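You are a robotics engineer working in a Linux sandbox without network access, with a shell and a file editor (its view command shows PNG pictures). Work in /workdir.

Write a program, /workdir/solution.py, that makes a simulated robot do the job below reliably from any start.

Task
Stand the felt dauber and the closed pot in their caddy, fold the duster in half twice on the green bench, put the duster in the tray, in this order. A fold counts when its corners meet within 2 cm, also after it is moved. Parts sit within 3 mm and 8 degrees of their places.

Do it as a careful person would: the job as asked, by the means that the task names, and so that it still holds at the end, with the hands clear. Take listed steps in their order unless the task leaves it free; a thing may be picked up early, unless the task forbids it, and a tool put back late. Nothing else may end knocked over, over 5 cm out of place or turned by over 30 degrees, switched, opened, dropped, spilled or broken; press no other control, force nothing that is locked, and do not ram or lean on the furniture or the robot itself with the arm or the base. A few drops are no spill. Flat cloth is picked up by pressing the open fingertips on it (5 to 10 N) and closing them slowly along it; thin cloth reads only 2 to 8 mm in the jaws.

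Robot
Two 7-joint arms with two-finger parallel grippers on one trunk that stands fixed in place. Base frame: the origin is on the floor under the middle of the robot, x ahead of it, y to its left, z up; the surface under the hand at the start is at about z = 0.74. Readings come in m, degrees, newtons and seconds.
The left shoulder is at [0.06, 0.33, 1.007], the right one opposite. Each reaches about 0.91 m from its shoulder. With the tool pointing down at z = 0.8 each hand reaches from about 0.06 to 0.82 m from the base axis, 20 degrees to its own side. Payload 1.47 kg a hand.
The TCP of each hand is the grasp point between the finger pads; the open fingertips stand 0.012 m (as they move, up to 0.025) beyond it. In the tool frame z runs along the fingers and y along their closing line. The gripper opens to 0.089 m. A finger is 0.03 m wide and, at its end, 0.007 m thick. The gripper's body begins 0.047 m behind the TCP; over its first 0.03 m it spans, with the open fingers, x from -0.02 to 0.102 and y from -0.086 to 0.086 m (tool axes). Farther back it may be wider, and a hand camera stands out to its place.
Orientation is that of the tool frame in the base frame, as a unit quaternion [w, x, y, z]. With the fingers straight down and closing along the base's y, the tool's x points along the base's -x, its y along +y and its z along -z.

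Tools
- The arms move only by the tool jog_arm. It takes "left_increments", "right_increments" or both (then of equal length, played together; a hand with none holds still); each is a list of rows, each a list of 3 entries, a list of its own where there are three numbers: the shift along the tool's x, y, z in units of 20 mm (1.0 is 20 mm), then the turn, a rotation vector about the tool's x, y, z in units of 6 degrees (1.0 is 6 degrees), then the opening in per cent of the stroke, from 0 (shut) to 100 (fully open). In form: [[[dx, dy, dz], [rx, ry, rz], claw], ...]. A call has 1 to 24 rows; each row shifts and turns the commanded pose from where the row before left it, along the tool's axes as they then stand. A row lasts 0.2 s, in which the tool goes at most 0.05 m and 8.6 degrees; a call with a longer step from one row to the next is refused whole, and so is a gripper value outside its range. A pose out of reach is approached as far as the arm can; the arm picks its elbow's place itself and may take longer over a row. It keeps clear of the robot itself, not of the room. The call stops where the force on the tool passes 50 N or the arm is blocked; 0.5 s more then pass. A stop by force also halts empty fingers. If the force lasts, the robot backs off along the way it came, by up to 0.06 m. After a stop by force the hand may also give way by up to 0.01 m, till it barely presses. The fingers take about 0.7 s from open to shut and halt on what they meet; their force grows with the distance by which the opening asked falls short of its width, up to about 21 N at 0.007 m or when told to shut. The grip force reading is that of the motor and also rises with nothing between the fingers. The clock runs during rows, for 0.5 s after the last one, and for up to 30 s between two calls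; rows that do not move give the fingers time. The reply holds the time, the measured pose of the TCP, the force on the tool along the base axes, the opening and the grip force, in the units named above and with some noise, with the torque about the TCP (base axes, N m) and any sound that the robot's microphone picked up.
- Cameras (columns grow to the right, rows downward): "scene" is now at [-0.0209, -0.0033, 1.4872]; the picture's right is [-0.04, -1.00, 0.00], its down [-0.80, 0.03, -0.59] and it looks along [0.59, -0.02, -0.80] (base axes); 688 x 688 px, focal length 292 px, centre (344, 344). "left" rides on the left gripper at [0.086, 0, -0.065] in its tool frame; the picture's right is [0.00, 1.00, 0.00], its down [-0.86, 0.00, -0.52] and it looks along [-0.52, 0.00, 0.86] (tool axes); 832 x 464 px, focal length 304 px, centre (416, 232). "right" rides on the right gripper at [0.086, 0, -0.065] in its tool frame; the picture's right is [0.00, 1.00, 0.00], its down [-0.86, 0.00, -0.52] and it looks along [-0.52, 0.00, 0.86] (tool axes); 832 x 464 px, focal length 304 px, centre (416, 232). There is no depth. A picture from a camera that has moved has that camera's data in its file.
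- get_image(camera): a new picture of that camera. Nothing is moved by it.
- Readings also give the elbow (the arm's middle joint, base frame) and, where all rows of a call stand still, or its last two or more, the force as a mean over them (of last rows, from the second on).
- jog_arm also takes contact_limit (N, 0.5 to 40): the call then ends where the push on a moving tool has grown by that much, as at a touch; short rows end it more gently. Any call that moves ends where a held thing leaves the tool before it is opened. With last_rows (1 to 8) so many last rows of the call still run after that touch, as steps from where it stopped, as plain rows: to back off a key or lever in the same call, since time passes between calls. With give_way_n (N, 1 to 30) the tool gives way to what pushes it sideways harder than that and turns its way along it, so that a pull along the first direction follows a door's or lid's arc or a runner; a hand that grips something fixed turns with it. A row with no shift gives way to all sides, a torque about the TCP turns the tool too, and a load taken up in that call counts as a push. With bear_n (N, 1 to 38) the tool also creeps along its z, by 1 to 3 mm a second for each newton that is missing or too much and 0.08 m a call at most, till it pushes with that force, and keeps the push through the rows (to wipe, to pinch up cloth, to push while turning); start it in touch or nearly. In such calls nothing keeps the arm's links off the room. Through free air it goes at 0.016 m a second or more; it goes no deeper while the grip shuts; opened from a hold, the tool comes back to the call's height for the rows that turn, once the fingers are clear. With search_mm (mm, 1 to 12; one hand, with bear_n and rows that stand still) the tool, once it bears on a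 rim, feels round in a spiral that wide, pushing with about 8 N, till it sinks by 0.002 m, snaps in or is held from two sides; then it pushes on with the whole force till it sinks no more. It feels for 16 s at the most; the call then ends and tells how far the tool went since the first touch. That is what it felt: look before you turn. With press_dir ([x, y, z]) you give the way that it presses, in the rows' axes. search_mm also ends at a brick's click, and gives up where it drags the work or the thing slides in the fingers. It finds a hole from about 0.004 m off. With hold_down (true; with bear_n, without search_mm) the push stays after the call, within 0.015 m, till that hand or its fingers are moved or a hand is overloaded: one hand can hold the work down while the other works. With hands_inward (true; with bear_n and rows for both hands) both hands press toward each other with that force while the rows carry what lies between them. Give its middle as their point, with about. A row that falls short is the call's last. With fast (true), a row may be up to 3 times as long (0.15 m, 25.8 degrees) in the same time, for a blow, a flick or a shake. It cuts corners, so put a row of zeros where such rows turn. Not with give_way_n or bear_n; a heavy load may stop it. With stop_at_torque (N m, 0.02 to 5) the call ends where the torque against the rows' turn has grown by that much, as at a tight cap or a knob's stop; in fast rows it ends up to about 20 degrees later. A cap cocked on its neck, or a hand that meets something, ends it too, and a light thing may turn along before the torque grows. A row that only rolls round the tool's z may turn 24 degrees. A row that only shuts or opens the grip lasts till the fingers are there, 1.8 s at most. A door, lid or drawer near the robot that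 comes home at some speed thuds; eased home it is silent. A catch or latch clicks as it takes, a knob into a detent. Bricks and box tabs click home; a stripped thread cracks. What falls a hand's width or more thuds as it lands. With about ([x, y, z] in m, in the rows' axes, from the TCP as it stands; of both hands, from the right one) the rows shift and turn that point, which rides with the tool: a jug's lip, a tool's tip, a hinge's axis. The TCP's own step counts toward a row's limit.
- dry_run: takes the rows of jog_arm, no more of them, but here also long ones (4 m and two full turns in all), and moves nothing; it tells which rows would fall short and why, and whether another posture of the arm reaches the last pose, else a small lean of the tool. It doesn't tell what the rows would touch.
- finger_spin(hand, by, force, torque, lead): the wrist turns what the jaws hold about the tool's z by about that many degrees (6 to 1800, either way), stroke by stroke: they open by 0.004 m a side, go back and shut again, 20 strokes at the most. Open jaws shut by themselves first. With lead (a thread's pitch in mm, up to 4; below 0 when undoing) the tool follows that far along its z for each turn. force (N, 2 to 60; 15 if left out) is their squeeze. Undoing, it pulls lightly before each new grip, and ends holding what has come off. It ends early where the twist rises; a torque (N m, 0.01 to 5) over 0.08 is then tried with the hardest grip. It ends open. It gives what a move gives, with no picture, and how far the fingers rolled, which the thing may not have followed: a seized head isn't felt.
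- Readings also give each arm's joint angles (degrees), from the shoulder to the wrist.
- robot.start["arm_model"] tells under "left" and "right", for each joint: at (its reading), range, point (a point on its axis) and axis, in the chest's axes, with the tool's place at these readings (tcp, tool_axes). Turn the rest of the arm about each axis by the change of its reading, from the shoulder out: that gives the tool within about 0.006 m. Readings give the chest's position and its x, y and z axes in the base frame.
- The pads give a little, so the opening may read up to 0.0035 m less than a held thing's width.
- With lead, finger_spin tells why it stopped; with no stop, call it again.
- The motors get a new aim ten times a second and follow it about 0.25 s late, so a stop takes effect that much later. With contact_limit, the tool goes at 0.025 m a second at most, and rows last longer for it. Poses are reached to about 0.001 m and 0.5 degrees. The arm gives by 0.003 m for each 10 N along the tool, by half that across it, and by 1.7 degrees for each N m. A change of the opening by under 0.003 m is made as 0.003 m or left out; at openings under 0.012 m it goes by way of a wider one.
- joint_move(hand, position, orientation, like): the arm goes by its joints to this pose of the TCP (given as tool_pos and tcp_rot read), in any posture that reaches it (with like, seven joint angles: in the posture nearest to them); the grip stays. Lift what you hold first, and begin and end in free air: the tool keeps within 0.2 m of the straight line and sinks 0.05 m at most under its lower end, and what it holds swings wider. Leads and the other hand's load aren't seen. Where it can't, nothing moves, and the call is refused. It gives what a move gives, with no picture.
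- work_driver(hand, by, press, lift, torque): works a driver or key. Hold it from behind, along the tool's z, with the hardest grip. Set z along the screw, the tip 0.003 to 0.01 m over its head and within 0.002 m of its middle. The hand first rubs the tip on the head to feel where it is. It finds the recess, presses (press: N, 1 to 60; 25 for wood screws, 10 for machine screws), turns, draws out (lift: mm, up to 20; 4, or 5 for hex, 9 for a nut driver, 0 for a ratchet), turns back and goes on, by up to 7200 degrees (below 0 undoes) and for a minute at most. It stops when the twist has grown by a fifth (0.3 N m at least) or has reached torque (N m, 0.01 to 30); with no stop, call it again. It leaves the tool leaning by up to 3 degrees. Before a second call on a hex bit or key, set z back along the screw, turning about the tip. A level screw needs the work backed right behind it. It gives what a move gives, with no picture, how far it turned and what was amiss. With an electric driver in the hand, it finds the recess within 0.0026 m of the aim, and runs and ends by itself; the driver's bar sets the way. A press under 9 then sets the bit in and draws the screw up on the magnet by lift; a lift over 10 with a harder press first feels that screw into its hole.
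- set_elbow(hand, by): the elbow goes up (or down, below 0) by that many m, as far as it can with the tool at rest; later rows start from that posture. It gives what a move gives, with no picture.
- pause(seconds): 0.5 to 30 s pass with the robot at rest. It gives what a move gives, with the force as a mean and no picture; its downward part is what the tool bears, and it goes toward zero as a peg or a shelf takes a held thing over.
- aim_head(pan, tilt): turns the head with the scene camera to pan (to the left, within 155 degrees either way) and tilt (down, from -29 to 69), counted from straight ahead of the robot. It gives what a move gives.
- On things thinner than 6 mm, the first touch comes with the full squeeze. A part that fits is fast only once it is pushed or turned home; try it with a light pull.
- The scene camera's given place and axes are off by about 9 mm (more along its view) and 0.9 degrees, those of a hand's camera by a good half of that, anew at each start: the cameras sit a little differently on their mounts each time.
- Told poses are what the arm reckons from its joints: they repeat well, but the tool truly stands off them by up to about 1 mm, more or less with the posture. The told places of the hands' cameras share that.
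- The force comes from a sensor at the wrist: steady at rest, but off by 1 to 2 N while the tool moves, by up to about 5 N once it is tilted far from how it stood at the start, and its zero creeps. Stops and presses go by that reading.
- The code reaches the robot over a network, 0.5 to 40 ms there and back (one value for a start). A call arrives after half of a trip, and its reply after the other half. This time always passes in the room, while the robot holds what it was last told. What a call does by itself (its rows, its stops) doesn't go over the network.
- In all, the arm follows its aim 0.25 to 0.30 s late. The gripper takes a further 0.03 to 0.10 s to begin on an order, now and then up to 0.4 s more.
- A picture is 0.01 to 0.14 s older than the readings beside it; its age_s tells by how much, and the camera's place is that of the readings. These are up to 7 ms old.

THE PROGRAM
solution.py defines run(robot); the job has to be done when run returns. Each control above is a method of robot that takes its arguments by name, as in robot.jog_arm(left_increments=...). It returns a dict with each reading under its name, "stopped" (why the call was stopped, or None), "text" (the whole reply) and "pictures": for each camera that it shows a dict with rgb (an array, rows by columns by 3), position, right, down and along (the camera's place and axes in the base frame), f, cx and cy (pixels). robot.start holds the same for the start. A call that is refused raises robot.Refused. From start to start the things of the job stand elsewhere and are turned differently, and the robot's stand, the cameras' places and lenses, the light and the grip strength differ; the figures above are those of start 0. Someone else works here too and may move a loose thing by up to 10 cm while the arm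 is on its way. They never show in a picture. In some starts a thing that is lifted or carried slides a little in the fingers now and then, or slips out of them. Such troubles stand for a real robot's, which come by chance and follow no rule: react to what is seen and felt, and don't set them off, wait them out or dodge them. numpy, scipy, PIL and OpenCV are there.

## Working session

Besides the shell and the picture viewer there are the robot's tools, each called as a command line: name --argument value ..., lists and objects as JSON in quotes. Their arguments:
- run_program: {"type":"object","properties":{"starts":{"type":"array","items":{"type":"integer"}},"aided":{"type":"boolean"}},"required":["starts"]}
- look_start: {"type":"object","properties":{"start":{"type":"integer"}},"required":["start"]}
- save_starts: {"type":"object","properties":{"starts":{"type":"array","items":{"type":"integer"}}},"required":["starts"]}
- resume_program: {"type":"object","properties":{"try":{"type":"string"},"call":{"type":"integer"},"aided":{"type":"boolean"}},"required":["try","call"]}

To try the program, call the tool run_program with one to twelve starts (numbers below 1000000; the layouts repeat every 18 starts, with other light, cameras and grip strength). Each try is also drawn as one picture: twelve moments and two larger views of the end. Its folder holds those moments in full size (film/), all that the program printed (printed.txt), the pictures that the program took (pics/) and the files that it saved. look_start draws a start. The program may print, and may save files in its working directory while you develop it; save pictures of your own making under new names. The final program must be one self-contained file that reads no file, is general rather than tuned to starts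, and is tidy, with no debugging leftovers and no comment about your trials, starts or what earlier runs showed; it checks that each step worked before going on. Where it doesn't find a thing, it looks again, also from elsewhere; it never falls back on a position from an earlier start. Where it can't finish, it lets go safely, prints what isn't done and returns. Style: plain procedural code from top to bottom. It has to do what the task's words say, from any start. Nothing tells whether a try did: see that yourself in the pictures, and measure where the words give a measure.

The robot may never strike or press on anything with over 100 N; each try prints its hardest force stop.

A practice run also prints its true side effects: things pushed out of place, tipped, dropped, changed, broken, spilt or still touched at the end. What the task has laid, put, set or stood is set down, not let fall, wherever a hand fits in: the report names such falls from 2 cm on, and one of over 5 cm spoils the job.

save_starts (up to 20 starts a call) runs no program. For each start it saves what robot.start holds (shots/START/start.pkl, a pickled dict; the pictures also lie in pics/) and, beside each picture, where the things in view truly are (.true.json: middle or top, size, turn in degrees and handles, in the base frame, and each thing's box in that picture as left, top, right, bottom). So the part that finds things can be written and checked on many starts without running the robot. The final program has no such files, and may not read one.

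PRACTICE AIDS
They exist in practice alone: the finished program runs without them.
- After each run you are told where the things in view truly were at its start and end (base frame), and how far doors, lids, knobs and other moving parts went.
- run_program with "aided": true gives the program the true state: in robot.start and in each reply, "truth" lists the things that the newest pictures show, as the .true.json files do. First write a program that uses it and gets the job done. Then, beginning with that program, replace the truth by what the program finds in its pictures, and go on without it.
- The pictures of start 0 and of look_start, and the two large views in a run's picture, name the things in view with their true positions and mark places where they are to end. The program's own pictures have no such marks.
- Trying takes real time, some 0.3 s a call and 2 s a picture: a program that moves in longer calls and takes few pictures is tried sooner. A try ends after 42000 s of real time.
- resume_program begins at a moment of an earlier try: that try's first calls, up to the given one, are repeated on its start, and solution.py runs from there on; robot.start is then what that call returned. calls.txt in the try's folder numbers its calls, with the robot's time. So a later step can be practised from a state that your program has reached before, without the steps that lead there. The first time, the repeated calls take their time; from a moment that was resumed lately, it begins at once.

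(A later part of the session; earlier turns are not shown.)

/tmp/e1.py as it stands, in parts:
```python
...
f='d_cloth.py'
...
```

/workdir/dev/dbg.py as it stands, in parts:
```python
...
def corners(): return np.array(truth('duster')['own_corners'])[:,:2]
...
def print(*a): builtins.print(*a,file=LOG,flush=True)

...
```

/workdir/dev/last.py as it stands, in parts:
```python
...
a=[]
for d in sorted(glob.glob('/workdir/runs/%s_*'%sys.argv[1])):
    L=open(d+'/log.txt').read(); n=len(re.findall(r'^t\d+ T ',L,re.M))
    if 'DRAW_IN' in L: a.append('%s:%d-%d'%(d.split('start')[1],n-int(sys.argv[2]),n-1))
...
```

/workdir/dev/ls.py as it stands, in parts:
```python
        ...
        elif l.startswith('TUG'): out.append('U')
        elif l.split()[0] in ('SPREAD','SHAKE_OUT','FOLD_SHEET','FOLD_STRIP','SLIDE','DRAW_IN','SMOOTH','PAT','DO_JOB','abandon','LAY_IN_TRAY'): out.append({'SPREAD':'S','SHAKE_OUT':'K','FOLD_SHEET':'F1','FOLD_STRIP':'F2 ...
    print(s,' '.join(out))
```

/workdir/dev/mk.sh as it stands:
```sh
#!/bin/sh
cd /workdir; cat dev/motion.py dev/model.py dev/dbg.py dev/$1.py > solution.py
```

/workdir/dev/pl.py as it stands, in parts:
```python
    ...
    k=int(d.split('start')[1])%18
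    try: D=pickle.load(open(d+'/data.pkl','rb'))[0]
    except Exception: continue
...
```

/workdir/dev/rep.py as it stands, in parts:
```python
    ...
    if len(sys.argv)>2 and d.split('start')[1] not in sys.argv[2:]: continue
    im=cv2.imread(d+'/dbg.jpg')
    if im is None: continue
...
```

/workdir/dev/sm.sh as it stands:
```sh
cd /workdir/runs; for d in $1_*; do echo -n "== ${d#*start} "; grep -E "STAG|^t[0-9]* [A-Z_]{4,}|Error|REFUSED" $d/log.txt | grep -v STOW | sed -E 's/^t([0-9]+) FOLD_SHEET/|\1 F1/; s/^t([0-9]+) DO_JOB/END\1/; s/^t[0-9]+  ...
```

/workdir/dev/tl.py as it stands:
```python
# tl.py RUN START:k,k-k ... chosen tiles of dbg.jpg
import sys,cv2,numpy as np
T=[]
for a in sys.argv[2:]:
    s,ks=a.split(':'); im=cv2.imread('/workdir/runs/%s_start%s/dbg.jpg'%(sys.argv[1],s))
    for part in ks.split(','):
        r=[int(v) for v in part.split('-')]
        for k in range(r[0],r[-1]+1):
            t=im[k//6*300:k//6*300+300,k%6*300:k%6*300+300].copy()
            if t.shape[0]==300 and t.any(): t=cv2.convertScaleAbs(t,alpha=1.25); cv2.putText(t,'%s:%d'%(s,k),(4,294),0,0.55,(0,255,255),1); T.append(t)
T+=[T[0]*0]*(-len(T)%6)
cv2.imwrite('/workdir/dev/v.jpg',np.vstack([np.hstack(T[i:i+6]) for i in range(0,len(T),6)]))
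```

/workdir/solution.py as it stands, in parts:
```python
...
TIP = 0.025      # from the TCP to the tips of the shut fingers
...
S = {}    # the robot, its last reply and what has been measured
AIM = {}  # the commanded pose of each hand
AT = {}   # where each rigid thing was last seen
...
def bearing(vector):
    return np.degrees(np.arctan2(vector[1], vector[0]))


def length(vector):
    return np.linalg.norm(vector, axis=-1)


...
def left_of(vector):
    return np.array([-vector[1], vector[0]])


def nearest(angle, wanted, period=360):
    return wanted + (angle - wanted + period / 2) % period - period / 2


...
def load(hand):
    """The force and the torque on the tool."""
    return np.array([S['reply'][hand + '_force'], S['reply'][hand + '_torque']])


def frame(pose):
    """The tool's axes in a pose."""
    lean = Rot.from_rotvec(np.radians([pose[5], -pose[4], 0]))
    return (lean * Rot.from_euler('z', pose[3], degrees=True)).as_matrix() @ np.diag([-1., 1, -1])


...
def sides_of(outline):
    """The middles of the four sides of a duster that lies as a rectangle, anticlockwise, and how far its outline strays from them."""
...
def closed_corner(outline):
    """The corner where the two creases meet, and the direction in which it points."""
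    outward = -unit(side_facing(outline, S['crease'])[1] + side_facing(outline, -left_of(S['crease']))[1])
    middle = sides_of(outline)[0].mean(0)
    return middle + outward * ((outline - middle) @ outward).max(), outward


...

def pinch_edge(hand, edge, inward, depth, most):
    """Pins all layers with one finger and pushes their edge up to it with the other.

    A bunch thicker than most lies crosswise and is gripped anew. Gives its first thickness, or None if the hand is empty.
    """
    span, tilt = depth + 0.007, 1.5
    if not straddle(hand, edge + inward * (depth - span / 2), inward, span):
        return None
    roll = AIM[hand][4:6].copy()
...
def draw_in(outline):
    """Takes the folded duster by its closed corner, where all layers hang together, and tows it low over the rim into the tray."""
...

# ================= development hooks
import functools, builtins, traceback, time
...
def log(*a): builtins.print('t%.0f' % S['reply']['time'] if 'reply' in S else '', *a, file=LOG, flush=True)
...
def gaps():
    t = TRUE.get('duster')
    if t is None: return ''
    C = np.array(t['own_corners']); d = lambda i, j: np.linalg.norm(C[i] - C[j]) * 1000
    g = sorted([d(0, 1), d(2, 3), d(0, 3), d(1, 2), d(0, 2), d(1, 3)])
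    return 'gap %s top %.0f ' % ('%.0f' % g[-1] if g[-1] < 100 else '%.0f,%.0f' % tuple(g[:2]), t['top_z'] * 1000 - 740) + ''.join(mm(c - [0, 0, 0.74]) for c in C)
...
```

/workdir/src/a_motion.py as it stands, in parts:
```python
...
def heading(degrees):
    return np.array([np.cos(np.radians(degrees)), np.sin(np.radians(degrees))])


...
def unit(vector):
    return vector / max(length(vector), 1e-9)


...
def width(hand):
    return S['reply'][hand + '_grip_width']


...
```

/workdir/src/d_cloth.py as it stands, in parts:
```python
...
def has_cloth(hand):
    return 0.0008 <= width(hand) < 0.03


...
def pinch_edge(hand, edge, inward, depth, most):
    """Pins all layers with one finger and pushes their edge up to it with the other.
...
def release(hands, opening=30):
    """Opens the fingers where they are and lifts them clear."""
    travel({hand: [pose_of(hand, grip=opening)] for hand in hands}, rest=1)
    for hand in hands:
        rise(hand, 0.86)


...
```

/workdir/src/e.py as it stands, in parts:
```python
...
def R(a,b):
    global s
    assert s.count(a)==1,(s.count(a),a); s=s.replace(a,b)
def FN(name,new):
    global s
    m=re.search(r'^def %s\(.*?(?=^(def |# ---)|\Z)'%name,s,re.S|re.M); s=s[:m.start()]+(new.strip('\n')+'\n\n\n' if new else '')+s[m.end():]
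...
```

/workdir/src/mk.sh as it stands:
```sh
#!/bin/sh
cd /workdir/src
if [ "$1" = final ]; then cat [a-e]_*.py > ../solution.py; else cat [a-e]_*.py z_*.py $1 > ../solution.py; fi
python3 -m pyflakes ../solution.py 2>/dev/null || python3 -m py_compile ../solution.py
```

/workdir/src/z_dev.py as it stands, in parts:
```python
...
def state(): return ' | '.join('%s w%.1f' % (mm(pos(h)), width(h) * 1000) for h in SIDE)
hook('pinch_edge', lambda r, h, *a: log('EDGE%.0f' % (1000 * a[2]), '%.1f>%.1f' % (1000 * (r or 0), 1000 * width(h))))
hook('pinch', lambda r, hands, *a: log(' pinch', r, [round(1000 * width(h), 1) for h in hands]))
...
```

View /workdir/dev/v.jpg

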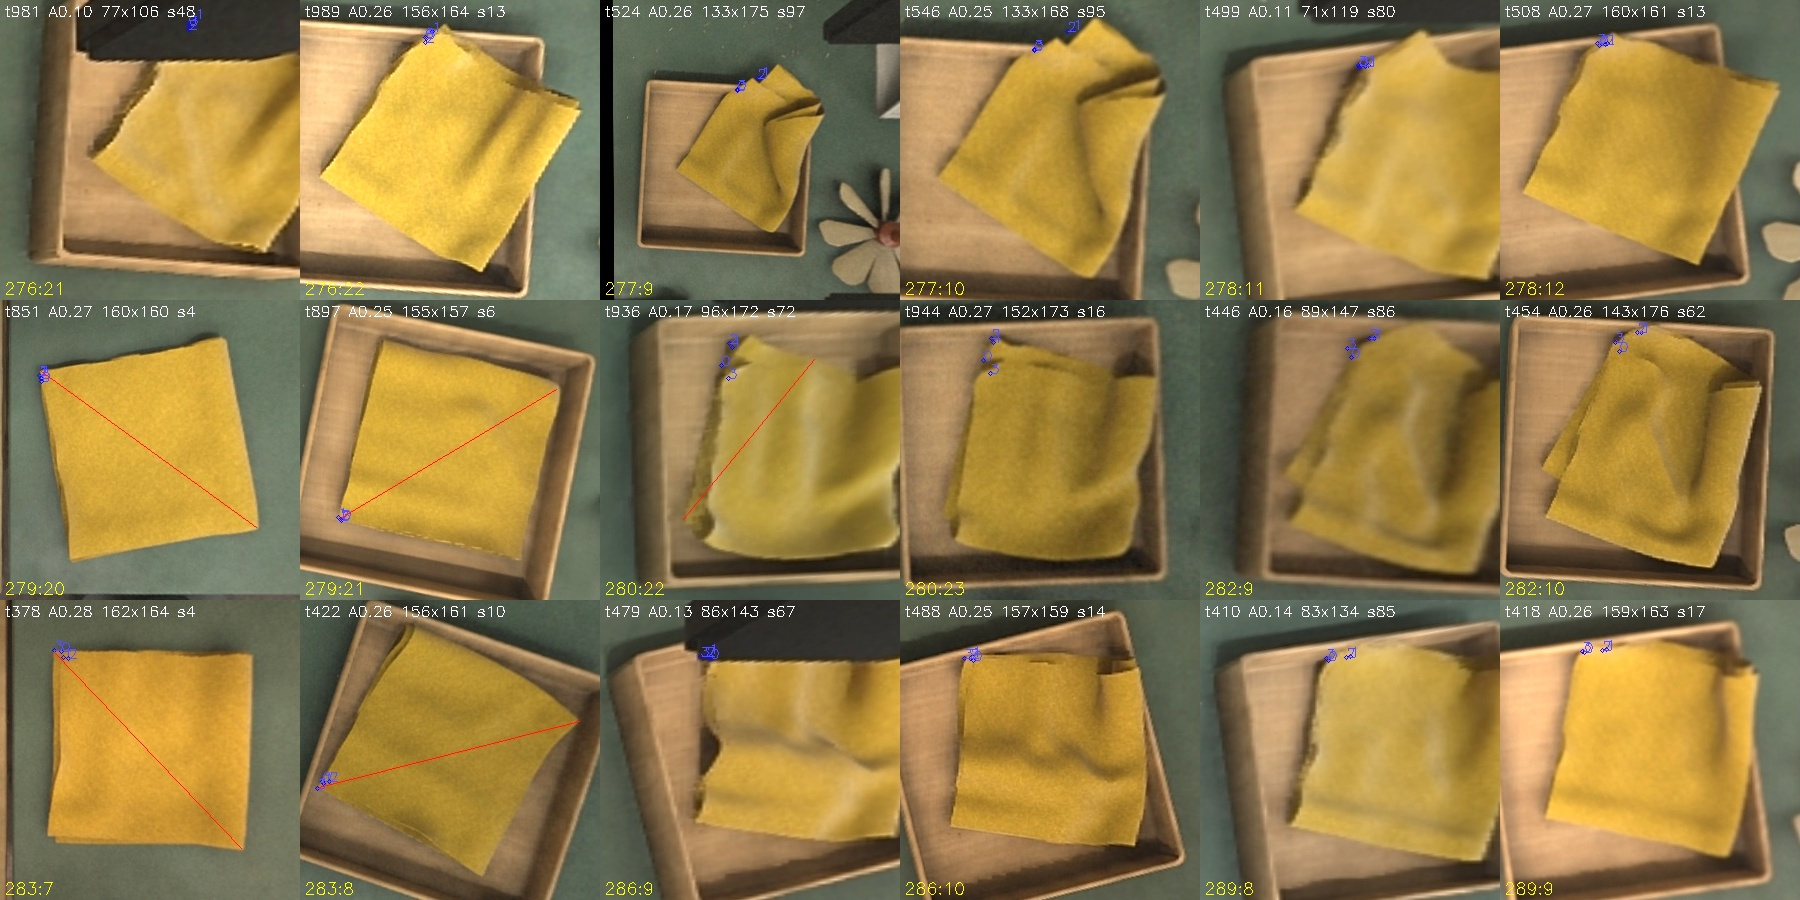

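```bash
cd /workdir/dev; cat > tf.py <<'E'
import pickle,glob,sys,re
import numpy as np
for d in sorted(sum([glob.glob('/workdir/runs/%s_*'%r) for r in sys.argv[1:]],[])):
    L=open(d+'/log.txt').read()
    if 'DRAW_IN' not in L: continue
    src=open(d+'/solution.py').read(); G={}; exec(src[:src.index('# ================= dev')],G); globals().update(G)
    k=len(re.findall(r'^t\d+ T ',L[:L.index('DRAW_IN')],re.M)); DD=pickle.load(open(d+'/data.pkl','rb')); D=DD[k-1]
    S.update(D['S']); AT.update(D['AT']); AIM.update(D['AIM']); P=[]
    G['pinch_edge']=lambda *a:1; G['travel']=lambda w,*a,**k:P.append(np.array(w['right'])); G['release']=lambda *a:0
    draw_in(D['outline']); p=P[0]; p=np.array([q[:3]+TIP*frame(q)[:,2] for q in p])[:,:2]
    t=DD[k]['truth']; oc=np.array(t['own_corners'])[:,:2].mean(0); got=bearing(p[-1]-oc); out=[]
    for Lt in (0.06,0.08,0.1,0.12,0.15,0.18):
        th=np.radians(bearing(closed_corner(D['outline'])[1])) if S.update(crease=D['S']['crease']) is None else 0
        for a,b in zip(p,p[1:]):
            for _ in range(10): th+=np.sin(np.radians(bearing(b-a))-th)*length(b-a)/10/Lt
        out.append(round(nearest(np.degrees(th)-got,0)))
    print(d[-12:],'diag %.0f got %.0f len %.0f'%(nearest(AT['tray'][3]+45,bearing(p[-1]-AT['tray'][:2]),90),got,1000*length(p[-1]-oc)),'model-got',out)
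E
python3 tf.py 179 180 181; cat > f2e.py <<'E'
import pickle,glob,sys,re
exec(''.join(open(f).read() for f in sorted(glob.glob('/workdir/src/[a-e]_*.py'))))
for d in sorted(sum([glob.glob('/workdir/runs/%s_*'%r) for r in sys.argv[1:]],[])):
    L=open(d+'/log.txt').read()
    for m in re.finditer(r'EDGE42 (\S+)',L):
        k=len(re.findall(r'^t\d+ T ',L[:m.start()],re.M)); DD=pickle.load(open(d+'/data.pkl','rb'))
        C0=np.array(DD[k-1]['truth']['own_corners'])*1000; o=np.argsort(C0[:,1]); top=o[:2][np.argsort(C0[o[:2],2])]; bot=o[2:][np.argsort(-C0[o[2:],2])]
        w=-DD[k]['S']['crease']; b=-left_of(w); f=lambda v:'(%3.0f %3.0f)'%(v[:2]@w,v[:2]@b); txt='strip '+f(C0[top[0]]-C0[top[1]])+f(C0[bot[0]]-C0[bot[1]])
        for D in DD[k+1:k+2]:
            C=np.array(D['truth']['own_corners'])*1000; mid=sides_of(D['outline'])[0]
            txt+=' | '+''.join(f(C[i]-C[bot[1]]) for i in [*top,bot[0]])+' z%.0f'%np.ptp(C[:,2])+' size %.0f %.0f'%(np.ptp(mid@w)*1000,np.ptp(mid@b)*1000)
        print(d[-12:],m[1],txt)
E
python3 f2e.py 163 181
```

```text
179_start259 diag -48 got -62 len 176 model-got [23, 18, 13, 10, 5, 1]
180_start259 diag -48 got -64 len 173 model-got [33, 25, 19, 14, 9, 4]
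181_start276 diag -139 got -170 len 165 model-got [-32, -21, -9, 4, 22, 36]
181_start277 diag -138 got -175 len 174 model-got [11, 13, 18, 23, 31, 39]
181_start278 diag -128 got -159 len 163 model-got [-25, -14, -3, 8, 23, 33]
181_start279 diag -56 got -56 len 169 model-got [14, 10, 6, 4, 1, -2]
181_start280 diag -133 got -148 len 162 model-got [-11, -9, -5, 1, 10, 18]
181_start282 diag -138 got -160 len 162 model-got [-3, -1, 3, 8, 17, 24]
181_start283 diag -64 got -74 len 178 model-got [13, 13, 13, 12, 10, 7]
181_start286 diag -121 got -139 len 173 model-got [-19, -13, -5, 2, 12, 20]
181_start289 diag -127 got -150 len 167 model-got [0, 2, 6, 11, 18, 25]
163_start250 8.3>8.6 strip ( -3  -6)( -1  -3) | ( -4   0)(  7   4)( -0  -4) z7 size 164 162
163_start251 7.7>7.7 strip (-14  -5)( -4   1) | (  1  -5)(  1   3)( -5   0) z6 size 164 161
163_start252 9.9>9.2 strip ( -7  -4)(  2   2)
163_start253 7.6>7.6 strip ( -6  -5)( -7  -2) | (  1   1)(  6   3)( -7  -2) z7 size 166 162
163_start254 8.8>6.4 strip (  3  -3)(-15  -0) | ( 22 -25)(  4 -47)( -8   4) z3 size 160 161
163_start257 8.4>8.7 strip ( -7  -6)(  4   3) | (  0   6)(  2   7)(  5   1) z3 size 161 161
163_start259 7.6>7.6 strip ( -3   2)( -1  -3) | ( -4   3)( -2   3)(  0  -2) z2 size 160 162
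181_start276 8.5>6.4 strip (-12  -1)( 19  19) | ( 14  19)( 17  22)( 19  19) z19 size 161 160
181_start277 7.3>7.3 strip ( -5  -6)( -4  -6) | ( 12   1)( 18   1)( -4  -5) z1 size 165 160
181_start278 6.5>6.5 strip ( -1  -3)( -1   2) | (  1   7)(  6   8)( -1   1) z3 size 160 162
181_start279 8.0>4.3 strip ( -5  -1)( -2   2) | (  1   5)(  1   5)( -0   2) z10 size 158 158
181_start280 8.5>4.4 strip ( 17 -12)(-10  -1) | (-15  -4)(  4  -2)( -3   6) z17 size 157 162
181_start282 8.5>7.9 strip ( -3  -5)(  2   3) | ( -4   3)(  3   6)( -0   3) z4 size 157 162
181_start283 7.7>7.7 strip ( -3  -4)( -4  -1) | (  2   5)(  8   6)( -4  -1) z2 size 164 161
181_start286 7.6>7.6 strip ( -3  -7)(  0   0) | ( -2   0)(  5   6)( -1   0) z3 size 163 161
181_start289 6.5>6.5 strip ( -5  -4)( -3  -3) | ( 15   6)( 17   7)( -2  -3) z1 size 165 162
```

```bash
cd /workdir/src; cat ../dev/eh.py - > e.py <<'E'
FN('tow_path','''
def tow_path(start, outward, side, run_in):
    """Spots and directions for a hand that tows the duster like a trailer into one of the tray's two farther corners."""
    across = nearest(AT['tray'][3], -90, 90)
    way = heading(across + 43 * side)
    first, last = start - 0.12 * outward, AT['tray'][:2] + 0.078 * heading(across + 38 * side) - 0.12 * way
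    axle = BPoly(np.array([first, first + 0.05 * outward, last - run_in * way, last - run_in / 2 * way, last])[:, None], [0, 1])
    t = np.linspace(0, 1, 25) ** 1.5
    ways = axle(t, 1) / length(axle(t, 1))[:, None]
    return axle(t) + 0.12 * ways, ways
''')
R("""heading(nearest(AT['tray'][3], -90, 90) + turn), run_in)
                       for turn in (-45, 45) for run_in in (0.03, 0.06, 0.1, 0.14, 0.18, 0.22)), key=toil)""","""side, run_in)
                       for side in (-1, 1) for run_in in np.arange(0.06, 0.27, 0.04)), key=toil)""")
R("""    thickness = pinch_edge('left', start, way, depth, 0.0078)
    if not thickness:
        return
    doubled = 0.0055 < thickness < 0.0078
    radius = (length(goal - start) - (0.004 if doubled else 0.013)) / 2 - depth
    way = unit(way - 0.018 * left_of(way))
""","""    if not pinch_edge('left', start, way, depth, 0.0078):
        return
    radius = length(goal - start) / 2 - 0.006 - depth
""")
R("Gives its first thickness, or None if the hand is empty.","True if the hand has the cloth.")
R("""span):
        return None
    roll""","""span):
        return False
    roll""")
R("    thickness = width(hand)\n","")
R("    return thickness if has_cloth(hand) else release([hand])\n","""    if has_cloth(hand):
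        return True
    release([hand])
    return False
""")
open('d_cloth.py','w').write(s)
E
python3 e.py; sed -i "s/(1000 \* (r or 0), 1000 \* width(h))/(1000 * S.get('wlog', 0), 1000 * width(h))/" z_dev.py; sh mk.sh; cd ../runs; cut -c1-170 181_start275/log.txt | sed -n 7,30p; echo; grep -vE "find (caddy|tray)" 171_start270/log.txt | cut -c1-150 | sed -n 12,40p; cat ../src/b_sight.py
```

```text
t17  find caddy (512 -267) 278 sc0.94 err(1 -1) 
t17  find dauber None (516 -116) foot 740.0 tilt 0
t17 seated right dauber False (514 -276 900) w88.7 F [0.0, -0.0, 0.0] (516 -116) foot 740.0 tilt 0
t20  find dauber (517 -119) 0 sc0.89 err(1 -3) 
t21  find dauber (517 -117) 0 sc0.79 err(1 -1) 
t26 pick right dauber True (516 -117 787) w19.1 F [0.0, -0.0, 0.0] (516 -116) foot 740.0 tilt 1
t26   STOP jog_arm stopped in row 13 (right hand): the held thing left the tool; the commanded pose is now the measured one
t29 carry right dauber False (517 -310 815) w0.0 F [-0.0, -0.0, 0.0] (507 -254) foot 736.0 tilt 116
t34  find caddy (512 -267) 278 sc0.96 err(1 -1) 
t34  find dauber None (507 -254) foot 736.0 tilt 116
t34 seated right dauber False (513 -274 900) w88.4 F [0.0, -0.0, 0.0] (507 -254) foot 736.0 tilt 116
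t37  find dauber None (507 -254) foot 736.0 tilt 116
t40  find dauber (584 -429) 0 sc0.70 err(77 -175) (507 -254) foot 736.0 tilt 116
t42  find caddy (512 -267) 278 sc0.96 err(1 -1) 
t42  find dauber None (507 -254) foot 736.0 tilt 116
t42 seated right dauber False (513 -275 900) w88.4 F [0.0, -0.0, 0.0] (507 -254) foot 736.0 tilt 116
t45  find dauber (579 -428) 0 sc0.69 err(72 -174) (507 -254) foot 736.0 tilt 116
t46  find dauber None (507 -254) foot 736.0 tilt 116
t52  find dauber None (507 -254) foot 736.0 tilt 116
t54  find dauber None (507 -254) foot 736.0 tilt 116
t58  find dauber None (507 -254) foot 736.0 tilt 116
t61  find dauber (582 -426) 0 sc0.62 err(75 -172) (507 -254) foot 736.0 tilt 116
t64  find caddy (512 -267) 278 sc0.96 err(1 -1) 
t64  find dauber None (507 -254) foot 736.0 tilt 116

t39  find dauber (499 -308) 0 sc0.83 err(1 -1) 
t39 seated right dauber True (497 -271 896) w88.8 F [0.0, -0.0, -0.0] (498 -307) foot 744.0 tilt 0
t39 STOW dauber True
t40  find pot None (501 -103) foot 740.0 tilt 0
t40 seated right pot False (496 -272 895) w88.8 F [-0.0, -0.0, -0.0] (501 -103) foot 740.0 tilt 0
t44  find pot (501 -108) 0 sc0.68 err(0 -5) (501 -103) foot 740.0 tilt 0
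t45  find pot (501 -104) 0 sc0.71 err(0 -1) 
t50 pick right pot True (499 -105 776) w48.8 F [0.0, -0.0, -0.0] (499 -103) foot 740.0 tilt 0
t50   STOP jog_arm stopped in row 9 (right hand): the held thing left the tool; the commanded pose is now the measured one
t53 carry right pot False (493 -233 805) w0.0 F [-0.0, 0.0, 0.0] (496 -178) foot 736.0 tilt 30
t58  find pot None (496 -178) foot 736.0 tilt 30
t58 seated right pot False (497 -272 900) w88.8 F [-0.0, 0.0, -0.0] (496 -178) foot 736.0 tilt 30
t60  find pot None (496 -178) foot 736.0 tilt 30
t64  find pot (496 -184) 0 sc0.56 err(0 -6) (496 -178) foot 736.0 tilt 30
t66  find pot None (496 -178) foot 736.0 tilt 30
t66 seated right pot False (497 -272 899) w88.8 F [-0.0, -0.0, -0.0] (496 -178) foot 736.0 tilt 30
t68  find pot (496 -178) 0 sc0.80 err(0 -0) 
t70  find pot (496 -181) 0 sc0.77 err(-0 -3) 
t75 pick right pot True (495 -181 781) w49.2 F [0.0, 0.0, -0.0] (495 -178) foot 736.0 tilt 31
t77 carry right pot True (495 -236 808) w49.2 F [0.0, -0.0, -1.0] (495 -234) foot 764.0 tilt 31
t81 insert right pot True (496 -237 783) w48.8 F [-3.0, -2.0, 9.0] (496 -235) foot 741.0 tilt 25
t86  find pot (494 -233) 0 sc0.71 err(-1 2) 
t86 seated right pot False (497 -272 896) w88.8 F [0.0, -0.0, 0.0] (495 -235) foot 742.0 tilt 21
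t88  find pot (494 -232) 0 sc0.74 err(-1 3) 
t90  find pot None (495 -235) foot 742.0 tilt 21
t95  find pot (487 -243) 0 sc0.55 err(-8 -8) (495 -235) foot 742.0 tilt 21
t99  find pot (494 -233) 0 sc0.71 err(-1 2) 
t99 seated right pot False (497 -272 899) w88.8 F [0.0, 0.0, -0.0] (495 -235) foot 742.0 tilt 21
t102  find pot (495 -232) 0 sc0.75 err(-0 3) 


# ---------------------------------------------------------------- seeing

FOCAL, CENTRE = 303.6, np.array([415.5, 231.5])
CAMERA_AT = np.array([0.086, 0, -0.0645])
CAMERA_AXES = Rot.from_euler('y', -31.13, degrees=True).as_matrix() @ np.array([[0., -1, 0], [1, 0, 0], [0, 0, 1]])
# Edges of an open finger in the tool frame (mm): from, to, samples, side that is brighter.
FINGER_EDGES = [((16.25, -51.25, 9), (16.25, -51.25, -3), 8, -1), ((8.4, -58.1, -8), (8.4, -58.1, -23), 12, -1),
                ((15.57, -51, 10.29), (15.57, -48, 10.29), 5, 1), ((11, -44.4, 10.75), (-8, -44.4, 10.75), 10, 1),
                ((-14.28, -44.4, 5), (-14.28, -44.4, -21), 16, 1)]
# Colours as log(red / green), log(blue / green), log(green), less those of the green bench; and their spread.
CLAY = (0.60, -0.21, -0.15), (0.13, 0.13, 0.45)
WAX = (0.30, -0.38, 0.40), (0.10, 0.15, 0.35)
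PALE = (0.24, -0.09, 0.45), (0.08, 0.10, 0.35)
WALNUT = (0.37, -0.03, -0.40), (0.10, 0.10, 0.35)
BEECH = (0.37, -0.19, 0.30), (0.09, 0.10, 0.40)
GREEN = (0, 0, 0), (0.08, 0.10, 0.80)


def turned(profile):
    """Points on a turned part with this profile (height, radius in mm)."""
    a = np.linspace(0, 2 * np.pi, 48, endpoint=False)
    return np.vstack([np.c_[r * np.cos(a), r * np.sin(a), 0 * a + h] for h, r in profile]) / 1000


def block(length, breadth, height):
    """Points along the edges of a block that stands on the origin."""
    t = np.linspace(-0.46, 0.46, 20)
    edges = [np.c_[t, 0 * t + s] for s in (-0.5, 0.5)] + [np.c_[0 * t + s, t] for s in (-0.5, 0.5)]
    return np.vstack([np.c_[edge * [length, breadth], 0 * t + h] for edge in edges for h in (0, height)])


DAUBER = turned([(0, 10.5), (2, 12), (12.5, 12), (48, 10), (51, 8.5), (54, 5)])
# For each thing: its shape, its colour, its size across and the turn after which it looks the same.
THINGS = {'dauber': (DAUBER, PALE, 0.024, 0),
          'lying dauber': (DAUBER[:, [2, 1, 0]] + [-0.027, 0, 0.011], PALE, 0.024, 360),
          'pot': (turned([(0, 23.5), (1, 24.5), (37, 24.5), (38, 23.7)]), CLAY, 0.049, 0),
          'lid': (turned([(0, 28), (12, 28), (15, 24), (30, 9)]), CLAY, 0.056, 0),
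          'caddy': (block(0.135, 0.068, 0.016), WALNUT, 0.07, 180),
          'tray': (block(0.21, 0.21, 0.03), BEECH, 0.19, 90)}
# Where the foot of each part belongs, in the caddy's axes.
SEATS = {'dauber': (0.043, 0, 0.004), 'pot': (-0.0276, 0, 0.004), 'lid': (-0.0276, 0, 0.034)}
HOLE = 0.012  # depth of the caddy's holes


def sample(image, uv):
    uv = np.asarray(uv, np.float32)
    flat = uv.reshape(-1, uv.shape[-2], 2)
    return cv2.remap(image, flat, None, cv2.INTER_LINEAR, borderMode=cv2.BORDER_REPLICATE).reshape(uv.shape[:-1] + image.shape[2:])


def project(view, points):
    q = (points - view['at']) @ view['axes']
    return q[..., :2] / np.maximum(q[..., 2:], 1e-3) * FOCAL + CENTRE


def step_along(image, uv, normals, reach):
    """Where the image rises most steeply along each normal, and by how much."""
    s = np.arange(-reach, reach + 0.01, 0.25)
    line = uv[:, None] + normals[:, None] * s[:, None]
    rise = sample(image, line + 0.75 * normals[:, None]) - sample(image, line - 0.75 * normals[:, None])
    i, k = np.arange(len(uv)), np.clip(rise.argmax(1), 1, len(s) - 2)
    a, b, c = rise[i, k - 1], rise[i, k], rise[i, k + 1]
    return uv + normals * (s[k] + np.clip((a - c) / np.minimum(a - 2 * b + c, -1e-9) / 8, -0.25, 0.25))[:, None], b


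def mounted(mount):
    return {'at': CAMERA_AT + mount[:3], 'axes': Rot.from_rotvec(mount[3:]).as_matrix() @ CAMERA_AXES}


def find_mount(rgb):
    """How a hand camera truly sits on its gripper, from where it sees the open fingers."""
    lines = [(np.linspace(a, b, n) * [1, s, 1] / 1000, s * side) for s in (1, -1) for a, b, n, side in FINGER_EDGES]
    points = np.vstack([line for line, _ in lines])
    ahead = np.vstack([line + side * (line[1] - line[0]) / 4 for line, side in lines])

    def edges(mount):
        uv = project(mounted(mount), points)
        along = project(mounted(mount), ahead) - uv
        return uv, along[:, ::-1] * [1, -1] / np.linalg.norm(along, axis=1, keepdims=True)

    grey = cv2.GaussianBlur(rgb.astype(np.float32).mean(2), (0, 0), 0.8)
    soft = np.log(cv2.GaussianBlur(grey, (0, 0), 1.2) + 10)
    shifts = np.stack(np.meshgrid(*[np.arange(-0.016, 0.0161, 0.001)] * 3), -1).reshape(-1, 3)
    normals, scores = edges(np.zeros(6))[1], []
    for part in np.array_split(shifts, 4):
        uv = project(mounted(np.zeros(6)), points - part[:, None])
        scores.extend(np.clip(sample(soft, uv + 2.5 * normals) - sample(soft, uv - 2.5 * normals), -0.3, 0.3).mean(1))
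    mount = np.r_[shifts[np.argmax(scores)], 0, 0, 0]
    for reach in (5, 3, 2):
        uv, normals = edges(mount)
        seen, rise = step_along(grey, uv, normals, reach)
        miss = lambda m: np.r_[np.clip(rise / 8, 0, 1) * ((project(mounted(m), points) - seen) * normals).sum(1), 49 * m[3:]]
        mount = least_squares(miss, mount, loss='cauchy', f_scale=0.4, x_scale=[0.001] * 3 + [0.003] * 3).x
    return mount


def colours(rgb):
    log = np.log(cv2.GaussianBlur(rgb.astype(np.float32), (0, 0), 1.0) + 4)
    return np.dstack([log[..., 0] - log[..., 1], log[..., 2] - log[..., 1], log[..., 1]])


def like(colour, kind):
    return np.exp(-0.5 * (((colour - np.float32(kind[0])) / np.float32(kind[1])) ** 2).sum(-1))


def bench_colour(rgb):
    """The commonest colour among the least red ones."""
    pixels = colours(rgb)[::4, ::4].reshape(-1, 3)
    colour = np.median(pixels[pixels[:, 0] < np.percentile(pixels[:, 0], 10)], 0)
    for _ in range(3):
        colour = np.median(pixels[like(pixels - colour, GREEN) > 0.5], 0)
    return colour


def look(hand):
    """A new view from the hand's camera: its place, its axes and its colours."""
    picture = S['robot'].get_image(camera=hand)['pictures'][hand]
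    tool = np.array([picture['right'], picture['down'], picture['along']]).T @ CAMERA_AXES.T
    camera = mounted(S[hand + ' mount'])
    return {'at': pos(hand) + tool @ camera['at'], 'axes': tool @ camera['axes'],
            'colour': colours(picture['rgb']) - S[hand + ' green']}


def chart(view, image, centre, half, z, cell):
    """An image of the view, redrawn as a map of the plane at height z; and the places of the map's cells."""
    steps = np.arange(-half, half, cell)
    grid = np.stack(np.meshgrid(centre[0] + steps, centre[1] + steps, [z], indexing='ij'), -1)[:, :, 0]
    return cv2.remap(image, project(view, grid).astype(np.float32), None, cv2.INTER_LINEAR), grid


def placed(points, place):
    """A place is [x, y, z of the foot, turn]."""
    c, s = heading(place[3])
    return points @ np.array([[c, s, 0], [-s, c, 0], [0, 0, 1]]) + place[:3]


def outline(view, name, place):
    """The points of a thing that lie on its outline in the view, their pixels and their outward normals."""
    points = THINGS[name][0].copy()
    if abs(place[2] - BENCH - SEATS['pot'][2]) < 0.001:
        points[:, 2] = np.maximum(points[:, 2], HOLE)
    uv = project(view, placed(points, place))
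    hull = cv2.convexHull(uv.astype(np.float32))[:, 0].astype(float)
    normals = (np.roll(hull, -1, 0) - hull)[:, ::-1] * [1, -1]
    normals /= np.linalg.norm(normals, axis=1, keepdims=True) + 1e-9
    beyond = uv @ normals.T - (hull * normals).sum(1)
    on = beyond.max(1) > -0.25
    return points[on], uv[on], normals[beyond[on].argmax(1)]


def pixels_per_mm(view, place):
    return FOCAL / 1000 / max((place[:3] - view['at']) @ view['axes'][:, 2], 0.03)


def match(view, name, place):
    """How well the view shows that thing at that place, from below 0 to about 1."""
    _, uv, normals = outline(view, name, place)
    gap = 1.5 + 1.5 * pixels_per_mm(view, place)
    inside, outside = (like(sample(view['colour'], uv + s * gap * normals), THINGS[name][1]) ** 0.25 for s in (-1, 1))
    seen = (np.abs(uv - CENTRE) < CENTRE).all(1)
    score = np.mean(seen * np.minimum(inside, 2 * (inside - outside)).clip(-0.5))
    if name in ('pot', 'lid'):
        top = placed(turned([(33 if name == 'pot' else 18, 11)]), place)
        colour = sample(view['colour'], project(view, top))
        wax = np.mean(like(colour, WAX) > like(colour, CLAY))
        score *= np.clip(3 * wax if name == 'pot' else 1 - 3 * wax, 0.2, 1)
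    return score


def fit(view, name, place):
    """Moves the place till the thing's outline lies on the edges of the picture."""
    free = [0, 1, 3] if THINGS[name][3] else [0, 1]
    place, scale = np.array(place, float), pixels_per_mm(view, np.array(place))
    cool = view['colour'] @ np.float32([-1, 0, -0.5 if 'dauber' in name else 0])
    for reach in (3 + 7 * scale, 2 + 3 * scale, 2.5):
        points, uv, normals = outline(view, name, place)
        seen, rise = step_along(cool, uv, normals, reach)
        weight = np.clip(rise / 0.06, 0, 1) * (np.abs(uv - CENTRE) < CENTRE - 3).all(1)

        def miss(x):
            trial = place.copy()
            trial[free] += x[:-1]
            return np.r_[weight * (((project(view, placed(points, trial)) - seen) * normals).sum(1) + x[-1]), 2 * x[-1], 0.01 * x[:-1]]

        place[free] += least_squares(miss, np.zeros(len(free) + 1), loss='soft_l1', f_scale=0.5, x_scale=[0.001, 0.001, 1, 1][:len(free) + 1]).x[:-1]
    return place


def orient_caddy(view, place):
    """Of the caddy's two ways round, the one that puts its small hole on a dark spot, or the one known already."""
    if 'caddy' in AT:
        return np.r_[place[:3], nearest(place[3], AT['caddy'][3], 180)]
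    rings = np.array([turned([(16, radius)]) + [SEATS['dauber'][0], 0, 0] for radius in (9, 17)])
    ways = [place, place + [0, 0, 0, 180]]
    return max(ways, key=lambda way: np.diff(sample(view['colour'], project(view, placed(rings, way)))[..., 2].mean(1))[0])


def find(view, name, centre, half, foot=BENCH):
    """The place of a thing within half metres of centre, or None."""
    points, colour, size, period = THINGS[name]
    likeness = like(view['colour'], colour) ** 0.5
    if name == 'pot':
        likeness = np.maximum(likeness, like(view['colour'], WAX) ** 0.5)
    likeness, grid = chart(view, likeness, centre, half + size, foot + points[:, 2].max() / 2, 0.002)
    blob = cv2.GaussianBlur(likeness, (0, 0), size / 0.006) - 0.7 * cv2.GaussianBlur(likeness, (0, 0), size / 0.0025)
    peaks = np.argwhere((blob == cv2.dilate(blob, np.ones((9, 9)))) & (blob > 0.03) & (np.abs(grid[..., :2] - centre[:2]) < half + size / 2).all(-1))
    best = (0.5, None)
    for spot in [grid[i, j] for i, j in sorted(peaks, key=lambda p: -blob[tuple(p)])[:5]] + [centre]:
        shifts = np.arange(-3, 4) * size / 10 if period else [0]
        trials = [np.r_[spot[:2] + [dx, dy], foot, turn] for turn in range(0, max(period, 1), 15) for dx in shifts for dy in shifts]
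        place = fit(view, name, fit(view, name, max(trials, key=lambda t: match(view, name, t))))
        best = max(best, (match(view, name, place), place), key=lambda b: b[0])
    return orient_caddy(view, best[1]) if name == 'caddy' and best[1] is not None else best[1]


def find_bench(view):
    """The green bench's near edge (x) and left edge (y)."""
    green, grid = chart(view, (like(view['colour'], GREEN) > 0.2).astype(np.uint8), (0.5, 0), 0.7, BENCH, 0.002)
    green = cv2.morphologyEx(green, cv2.MORPH_OPEN, np.ones((5, 5), np.uint8))
    _, labels, stats, _ = cv2.connectedComponentsWithStats(green)
    bench = labels == 1 + stats[1:, cv2.CC_STAT_AREA].argmax()
    near = np.where(bench, grid[..., 0], 9).min(0)
    left = np.where(bench, grid[..., 1], -9).max(1)
    return np.array([np.percentile(near[near < 9], 30) + 0.008, np.percentile(left[left > -9], 70) - 0.011])
```

```bash
cd /workdir/runs; echo "runs with stow: $(grep -l 'STOW dauber' */log.txt | wc -l); failed: $(grep -lE 'STOW \w+ False' */log.txt | tr '\n' ' ')"; grep -E "carry .* False" */log.txt | sed 's/\/log.txt//; s/F \[.*\]//' | cut -c1-130; cd ..; python3 - <<'E'
import cv2,glob
f=sorted(glob.glob('runs/181_start275/pics/*right*.png')); print([x[-14:] for x in f[:12]])
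import numpy as np
ims=[cv2.imread(x)[0:400,216:616] for x in f[3:7]]
cv2.imwrite('dev/v.jpg',np.hstack(ims))
E
```

```text
runs with stow: 202; failed: 032_start18/log.txt 032_start19/log.txt 032_start25/log.txt 032_start26/log.txt 032_start27/log.txt 032_start29/log.txt 073_start83/log.txt 149_start187/log.txt 171_start270/log.txt 181_start275/log.txt 
032_start18:t129 carry right pot False (499 -238 809) w16.8  (499 -238) foot 744.0 tilt 0
032_start19:t43 carry right pot False (322 -115 809) w0.0  (312 -87) foot 740.0 tilt 0
032_start25:t129 carry right pot False (300 -49 809) w9.6  (275 -15) foot 740.0 tilt 0
063_start40:t55 carry right pot False (510 -145 809) w0.0  (505 -113) foot 740.0 tilt 0
071_start56:t53 carry right pot False (450 -113 805) w0.0  (460 -54) foot 740.0 tilt 0
073_start83:t30 carry right dauber False (332 -184 815) w0.0  (334 -216) foot 732.0 tilt 124
087_start98:t81 carry right pot False (559 -297 809) w0.0  (569 -246) foot 735.0 tilt 25
101_start108:t54 carry right pot False (496 -186 805) w0.0  (516 -106) foot 740.0 tilt 0
118_start127:t54 carry right pot False (365 -173 805) w0.0  (350 -141) foot 740.0 tilt 0
118_start132:t49 carry right pot False (403 -163 844) w0.0  (387 -176) foot 740.0 tilt 0
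147_start181:t51 carry right pot False (356 -163 806) w0.0  (337 -111) foot 740.0 tilt 0
149_start187:t41 carry left dauber False (337 -17 815) w0.0  (323 -44) foot 756.0 tilt 0
152_start203:t53 carry right pot False (407 -147 809) w0.0  (374 -119) foot 740.0 tilt 0
162_start246:t51 carry right pot False (362 -152 809) w0.0  (365 -105) foot 734.0 tilt 30
171_start270:t53 carry right pot False (493 -233 805) w0.0  (496 -178) foot 736.0 tilt 30
181_start274:t55 carry right pot False (511 -150 809) w0.0  (522 -117) foot 740.0 tilt 0
181_start275:t29 carry right dauber False (517 -310 815) w0.0  (507 -254) foot 736.0 tilt 116
['/000_right.png', '/009_right.png', '/011_right.png', '/015_right.png', '/017_right.png', '/028_right.png', '/032_right.png', '/035_right.png', '/038_right.png', '/041_right.png', '/043_right.png', '/048_right.png']
```

View /workdir/dev/v.jpg

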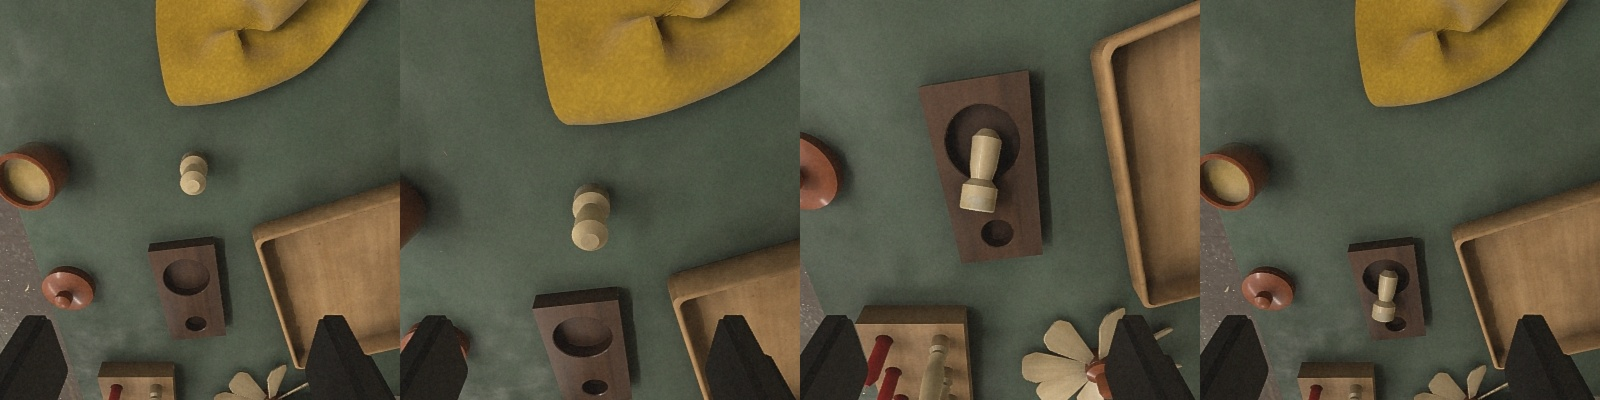

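```bash
cd /workdir/runs; for s in 274 276 279 280 281 278; do echo -n "$s: "; grep -E "^t[0-9]+ (T |SPREAD|TUG|SHAKE|FOLD_SHEET)" 181_start$s/log.txt | sed -E 's/^t[0-9]+ //; s/T A//; s/ gap.*//; s/SPREAD +OVER/\nO/; s/SPREAD/\nS/; s/TUG/t/; s/FOLD_SHEET/\nF/' | tr '\n' ' ' | tr -s ' ' | sed 's/F .*//' ; echo; done; cd ../dev; python3 tl.py 181 274:4,8,12,16,20,24 279:4,8,9,13,14,17 281:8,12,16,20,24,25
```

```text
274: 0.27 129x200 s75 S 0.59 234x241 s121 S 0.44 193x209 s110 S 0.38 148x226 s85 S 0.82 275x288 s138 t 0.97 307x310 s33 t 0.99 309x312 s30 t 1.00 310x313 s32 S 0.85 266x313 s35 t 1.01 313x313 s36 t 1.01 312x315 s34 t 1.01 312x316 s34 O 0.84 258x314 s44 t 0.85 263x311 s43 t 0.86 266x311 s43 t 0.86 267x313 s36 S 0.82 261x302 s157 t 0.87 270x310 s33 t 0.87 271x314 s33 t 0.88 271x312 s33 S 0.79 249x313 s35 t 0.96 302x313 s39 t 1.00 314x314 s40 t 1.00 312x314 s35 
276: 0.25 116x190 s92 S 0.31 125x201 s153 S 0.80 259x296 s124 t 0.85 274x287 s151 t 0.99 308x309 s23 t 1.00 311x312 s12 S 0.81 249x313 s14 t 0.95 292x311 s41 t 1.02 313x314 s10 t 1.02 312x314 s12 O 0.77 235x311 s11 t 0.76 236x310 s14 S 0.75 235x310 s50 t 0.78 240x308 s49 S 0.73 231x311 s20 S 0.82 253x313 s14 t 1.01 312x312 s9 
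279: 0.29 134x181 s118 S 0.55 196x235 s154 S 0.86 282x287 s146 t 0.93 289x311 s133 t 0.93 291x307 s137 t 0.95 302x308 s123 S 0.80 253x306 s50 t 0.86 278x300 s92 t 0.96 303x308 s78 t 0.98 304x313 s18 O 0.87 264x316 s13 t 0.86 264x316 s14 t 0.86 266x313 s17 t 0.87 267x313 s9 S 0.70 213x314 s14 S 0.84 259x314 s16 t 1.03 314x315 s12 t 1.03 314x316 s6 
280: 0.30 131x214 s88 S 0.66 238x278 s70 S 0.78 259x269 s163 t 0.86 277x283 s159 t 0.94 301x310 s61 t 0.98 309x310 s58 S 0.81 251x310 s19 t 0.87 274x307 s158 t 1.01 308x316 s21 t 1.01 309x316 s19 O 0.77 234x316 s119 t 0.77 236x314 s13 S 0.86 263x316 s13 t 1.02 313x316 s9 t 1.03 313x318 s7 t 1.03 312x317 s10 1.02 313x315 s8 
281: 0.27 127x190 s97 S 0.32 156x180 s109 S 0.32 158x191 s91 S 0.74 250x291 s95 t 0.78 256x295 s55 S 0.73 224x312 s12 S 0.80 242x318 s14 t 0.92 283x314 s10 t 0.96 293x314 s9 t 0.97 296x314 s8 S 0.76 231x315 s7 t 0.76 229x316 s10 S 0.81 246x316 s11 t 0.93 284x315 s7 t 0.97 293x316 s7 t 0.97 296x315 s6 O 0.78 235x316 s85 t 0.76 232x315 s18 S 0.87 265x316 s8 t 1.04 317x318 s8 
278: 0.30 132x214 s84 S 0.64 214x270 s120 S 0.82 271x282 s151 t 0.76 240x260 s155 S 0.82 254x312 s7 t 0.86 266x312 s23 t 1.02 312x316 s6 
```

View /workdir/dev/v.jpg

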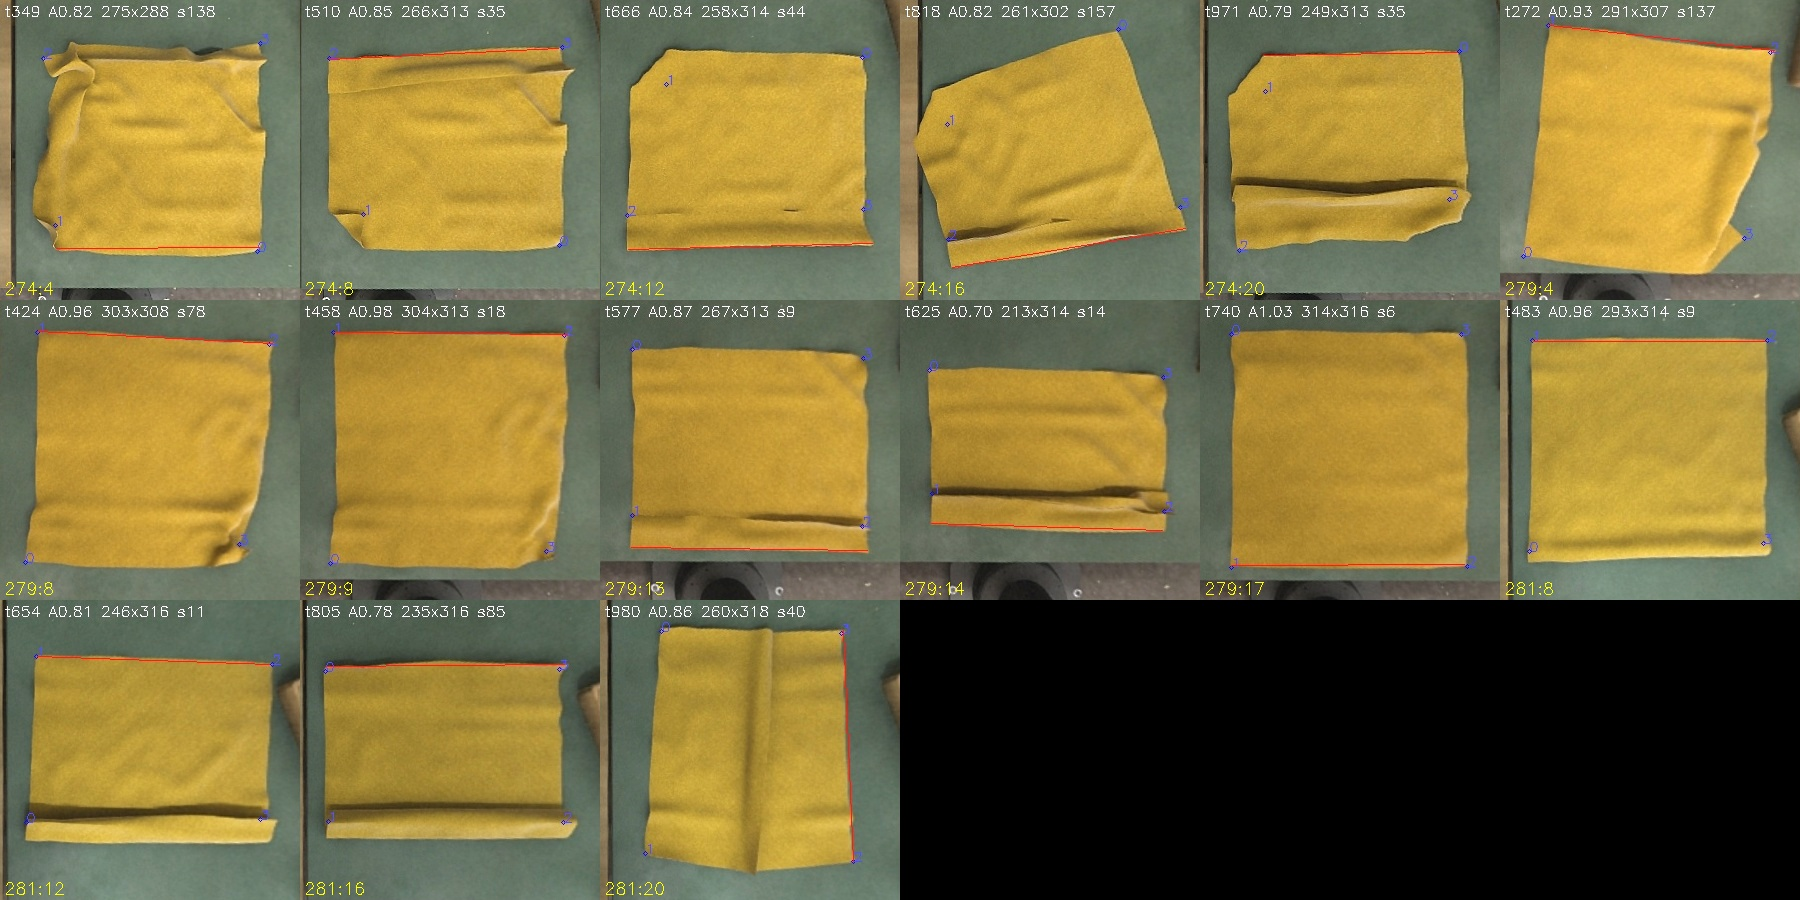

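```bash
cd /workdir/dev; cat > nf.py <<'E'
import pickle,glob,sys,re
exec(''.join(open(f).read() for f in sorted(glob.glob('/workdir/src/[a-e]_*.py'))))
T=[]
for d in sorted(sum([glob.glob('/workdir/runs/%s_*'%r) for r in sys.argv[1:]],[])):
    ev=re.findall(r'^t(\d+) (T A\S+ \S+ s\d+|SPREAD +OVER|SPREAD|TUG|SHAKE_OUT|FOLD_SHEET)',open(d+'/log.txt').read(),re.M)
    k=-1; out=[]; last=None; first=None
    for t,e in ev:
        if e[0:2]=='T ':
            k+=1
            if last and last[0]=='T' and last[1]==' ' and A>0.9: out.append('B')
            A=float(e.split()[1][1:])
        elif e=='FOLD_SHEET': out.append('F%s'%t); break
        elif e.startswith('SPREAD') and A>0.9:
            out.append('O' if 'OVER' in e else 'S'); first=k if first is None else first
        last=e
    print(d[-3:],''.join(out),end=' | ')
    if first is not None:
        im=cv2.imread(d+'/dbg.jpg'); t=cv2.convertScaleAbs(im[first//6*300:first//6*300+300,first%6*300:first%6*300+300],alpha=1.25); cv2.putText(t,d[-3:]+''.join(out),(4,294),0,0.55,(0,255,255),1); T.append(t)
T+=[T[0]*0]*(-len(T)%6)
cv2.imwrite('v.jpg',np.vstack([np.hstack(T[i:i+6]) for i in range(0,len(T),6)]))
E
python3 nf.py 162 163 171 181
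```

```text
238 F453 | 239 SF433 | 240 SOBSF1467 | 241 SF565 | 242 SF524 | 243 F480 | 244 F298 | 245 F411 | 246 F366 | 247 F639 | 248 F316 | 249 F281 | 250 F288 | 251 F358 | 252 F289 | 253 F389 | 254 SOF572 | 255 F321 | 256 F231 | 257 SF365 | 258 F329 | 259 F317 | 260 SO | 261 F705 | 262 SO | 263 F433 | 264 F282 | 265 F402 | 266 F333 | 267 F408 | 268 F291 | 269 F288 | 270  | 271 F299 | 272 F370 | 273 SF377 | 274 SO | 275  | 276 SOF835 | 277 F396 | 278 F376 | 279 SOF782 | 280 SOBF766 | 281 SOF969 | 282 F310 | 283 F319 | 286 F328 | 289 F272 | 
```

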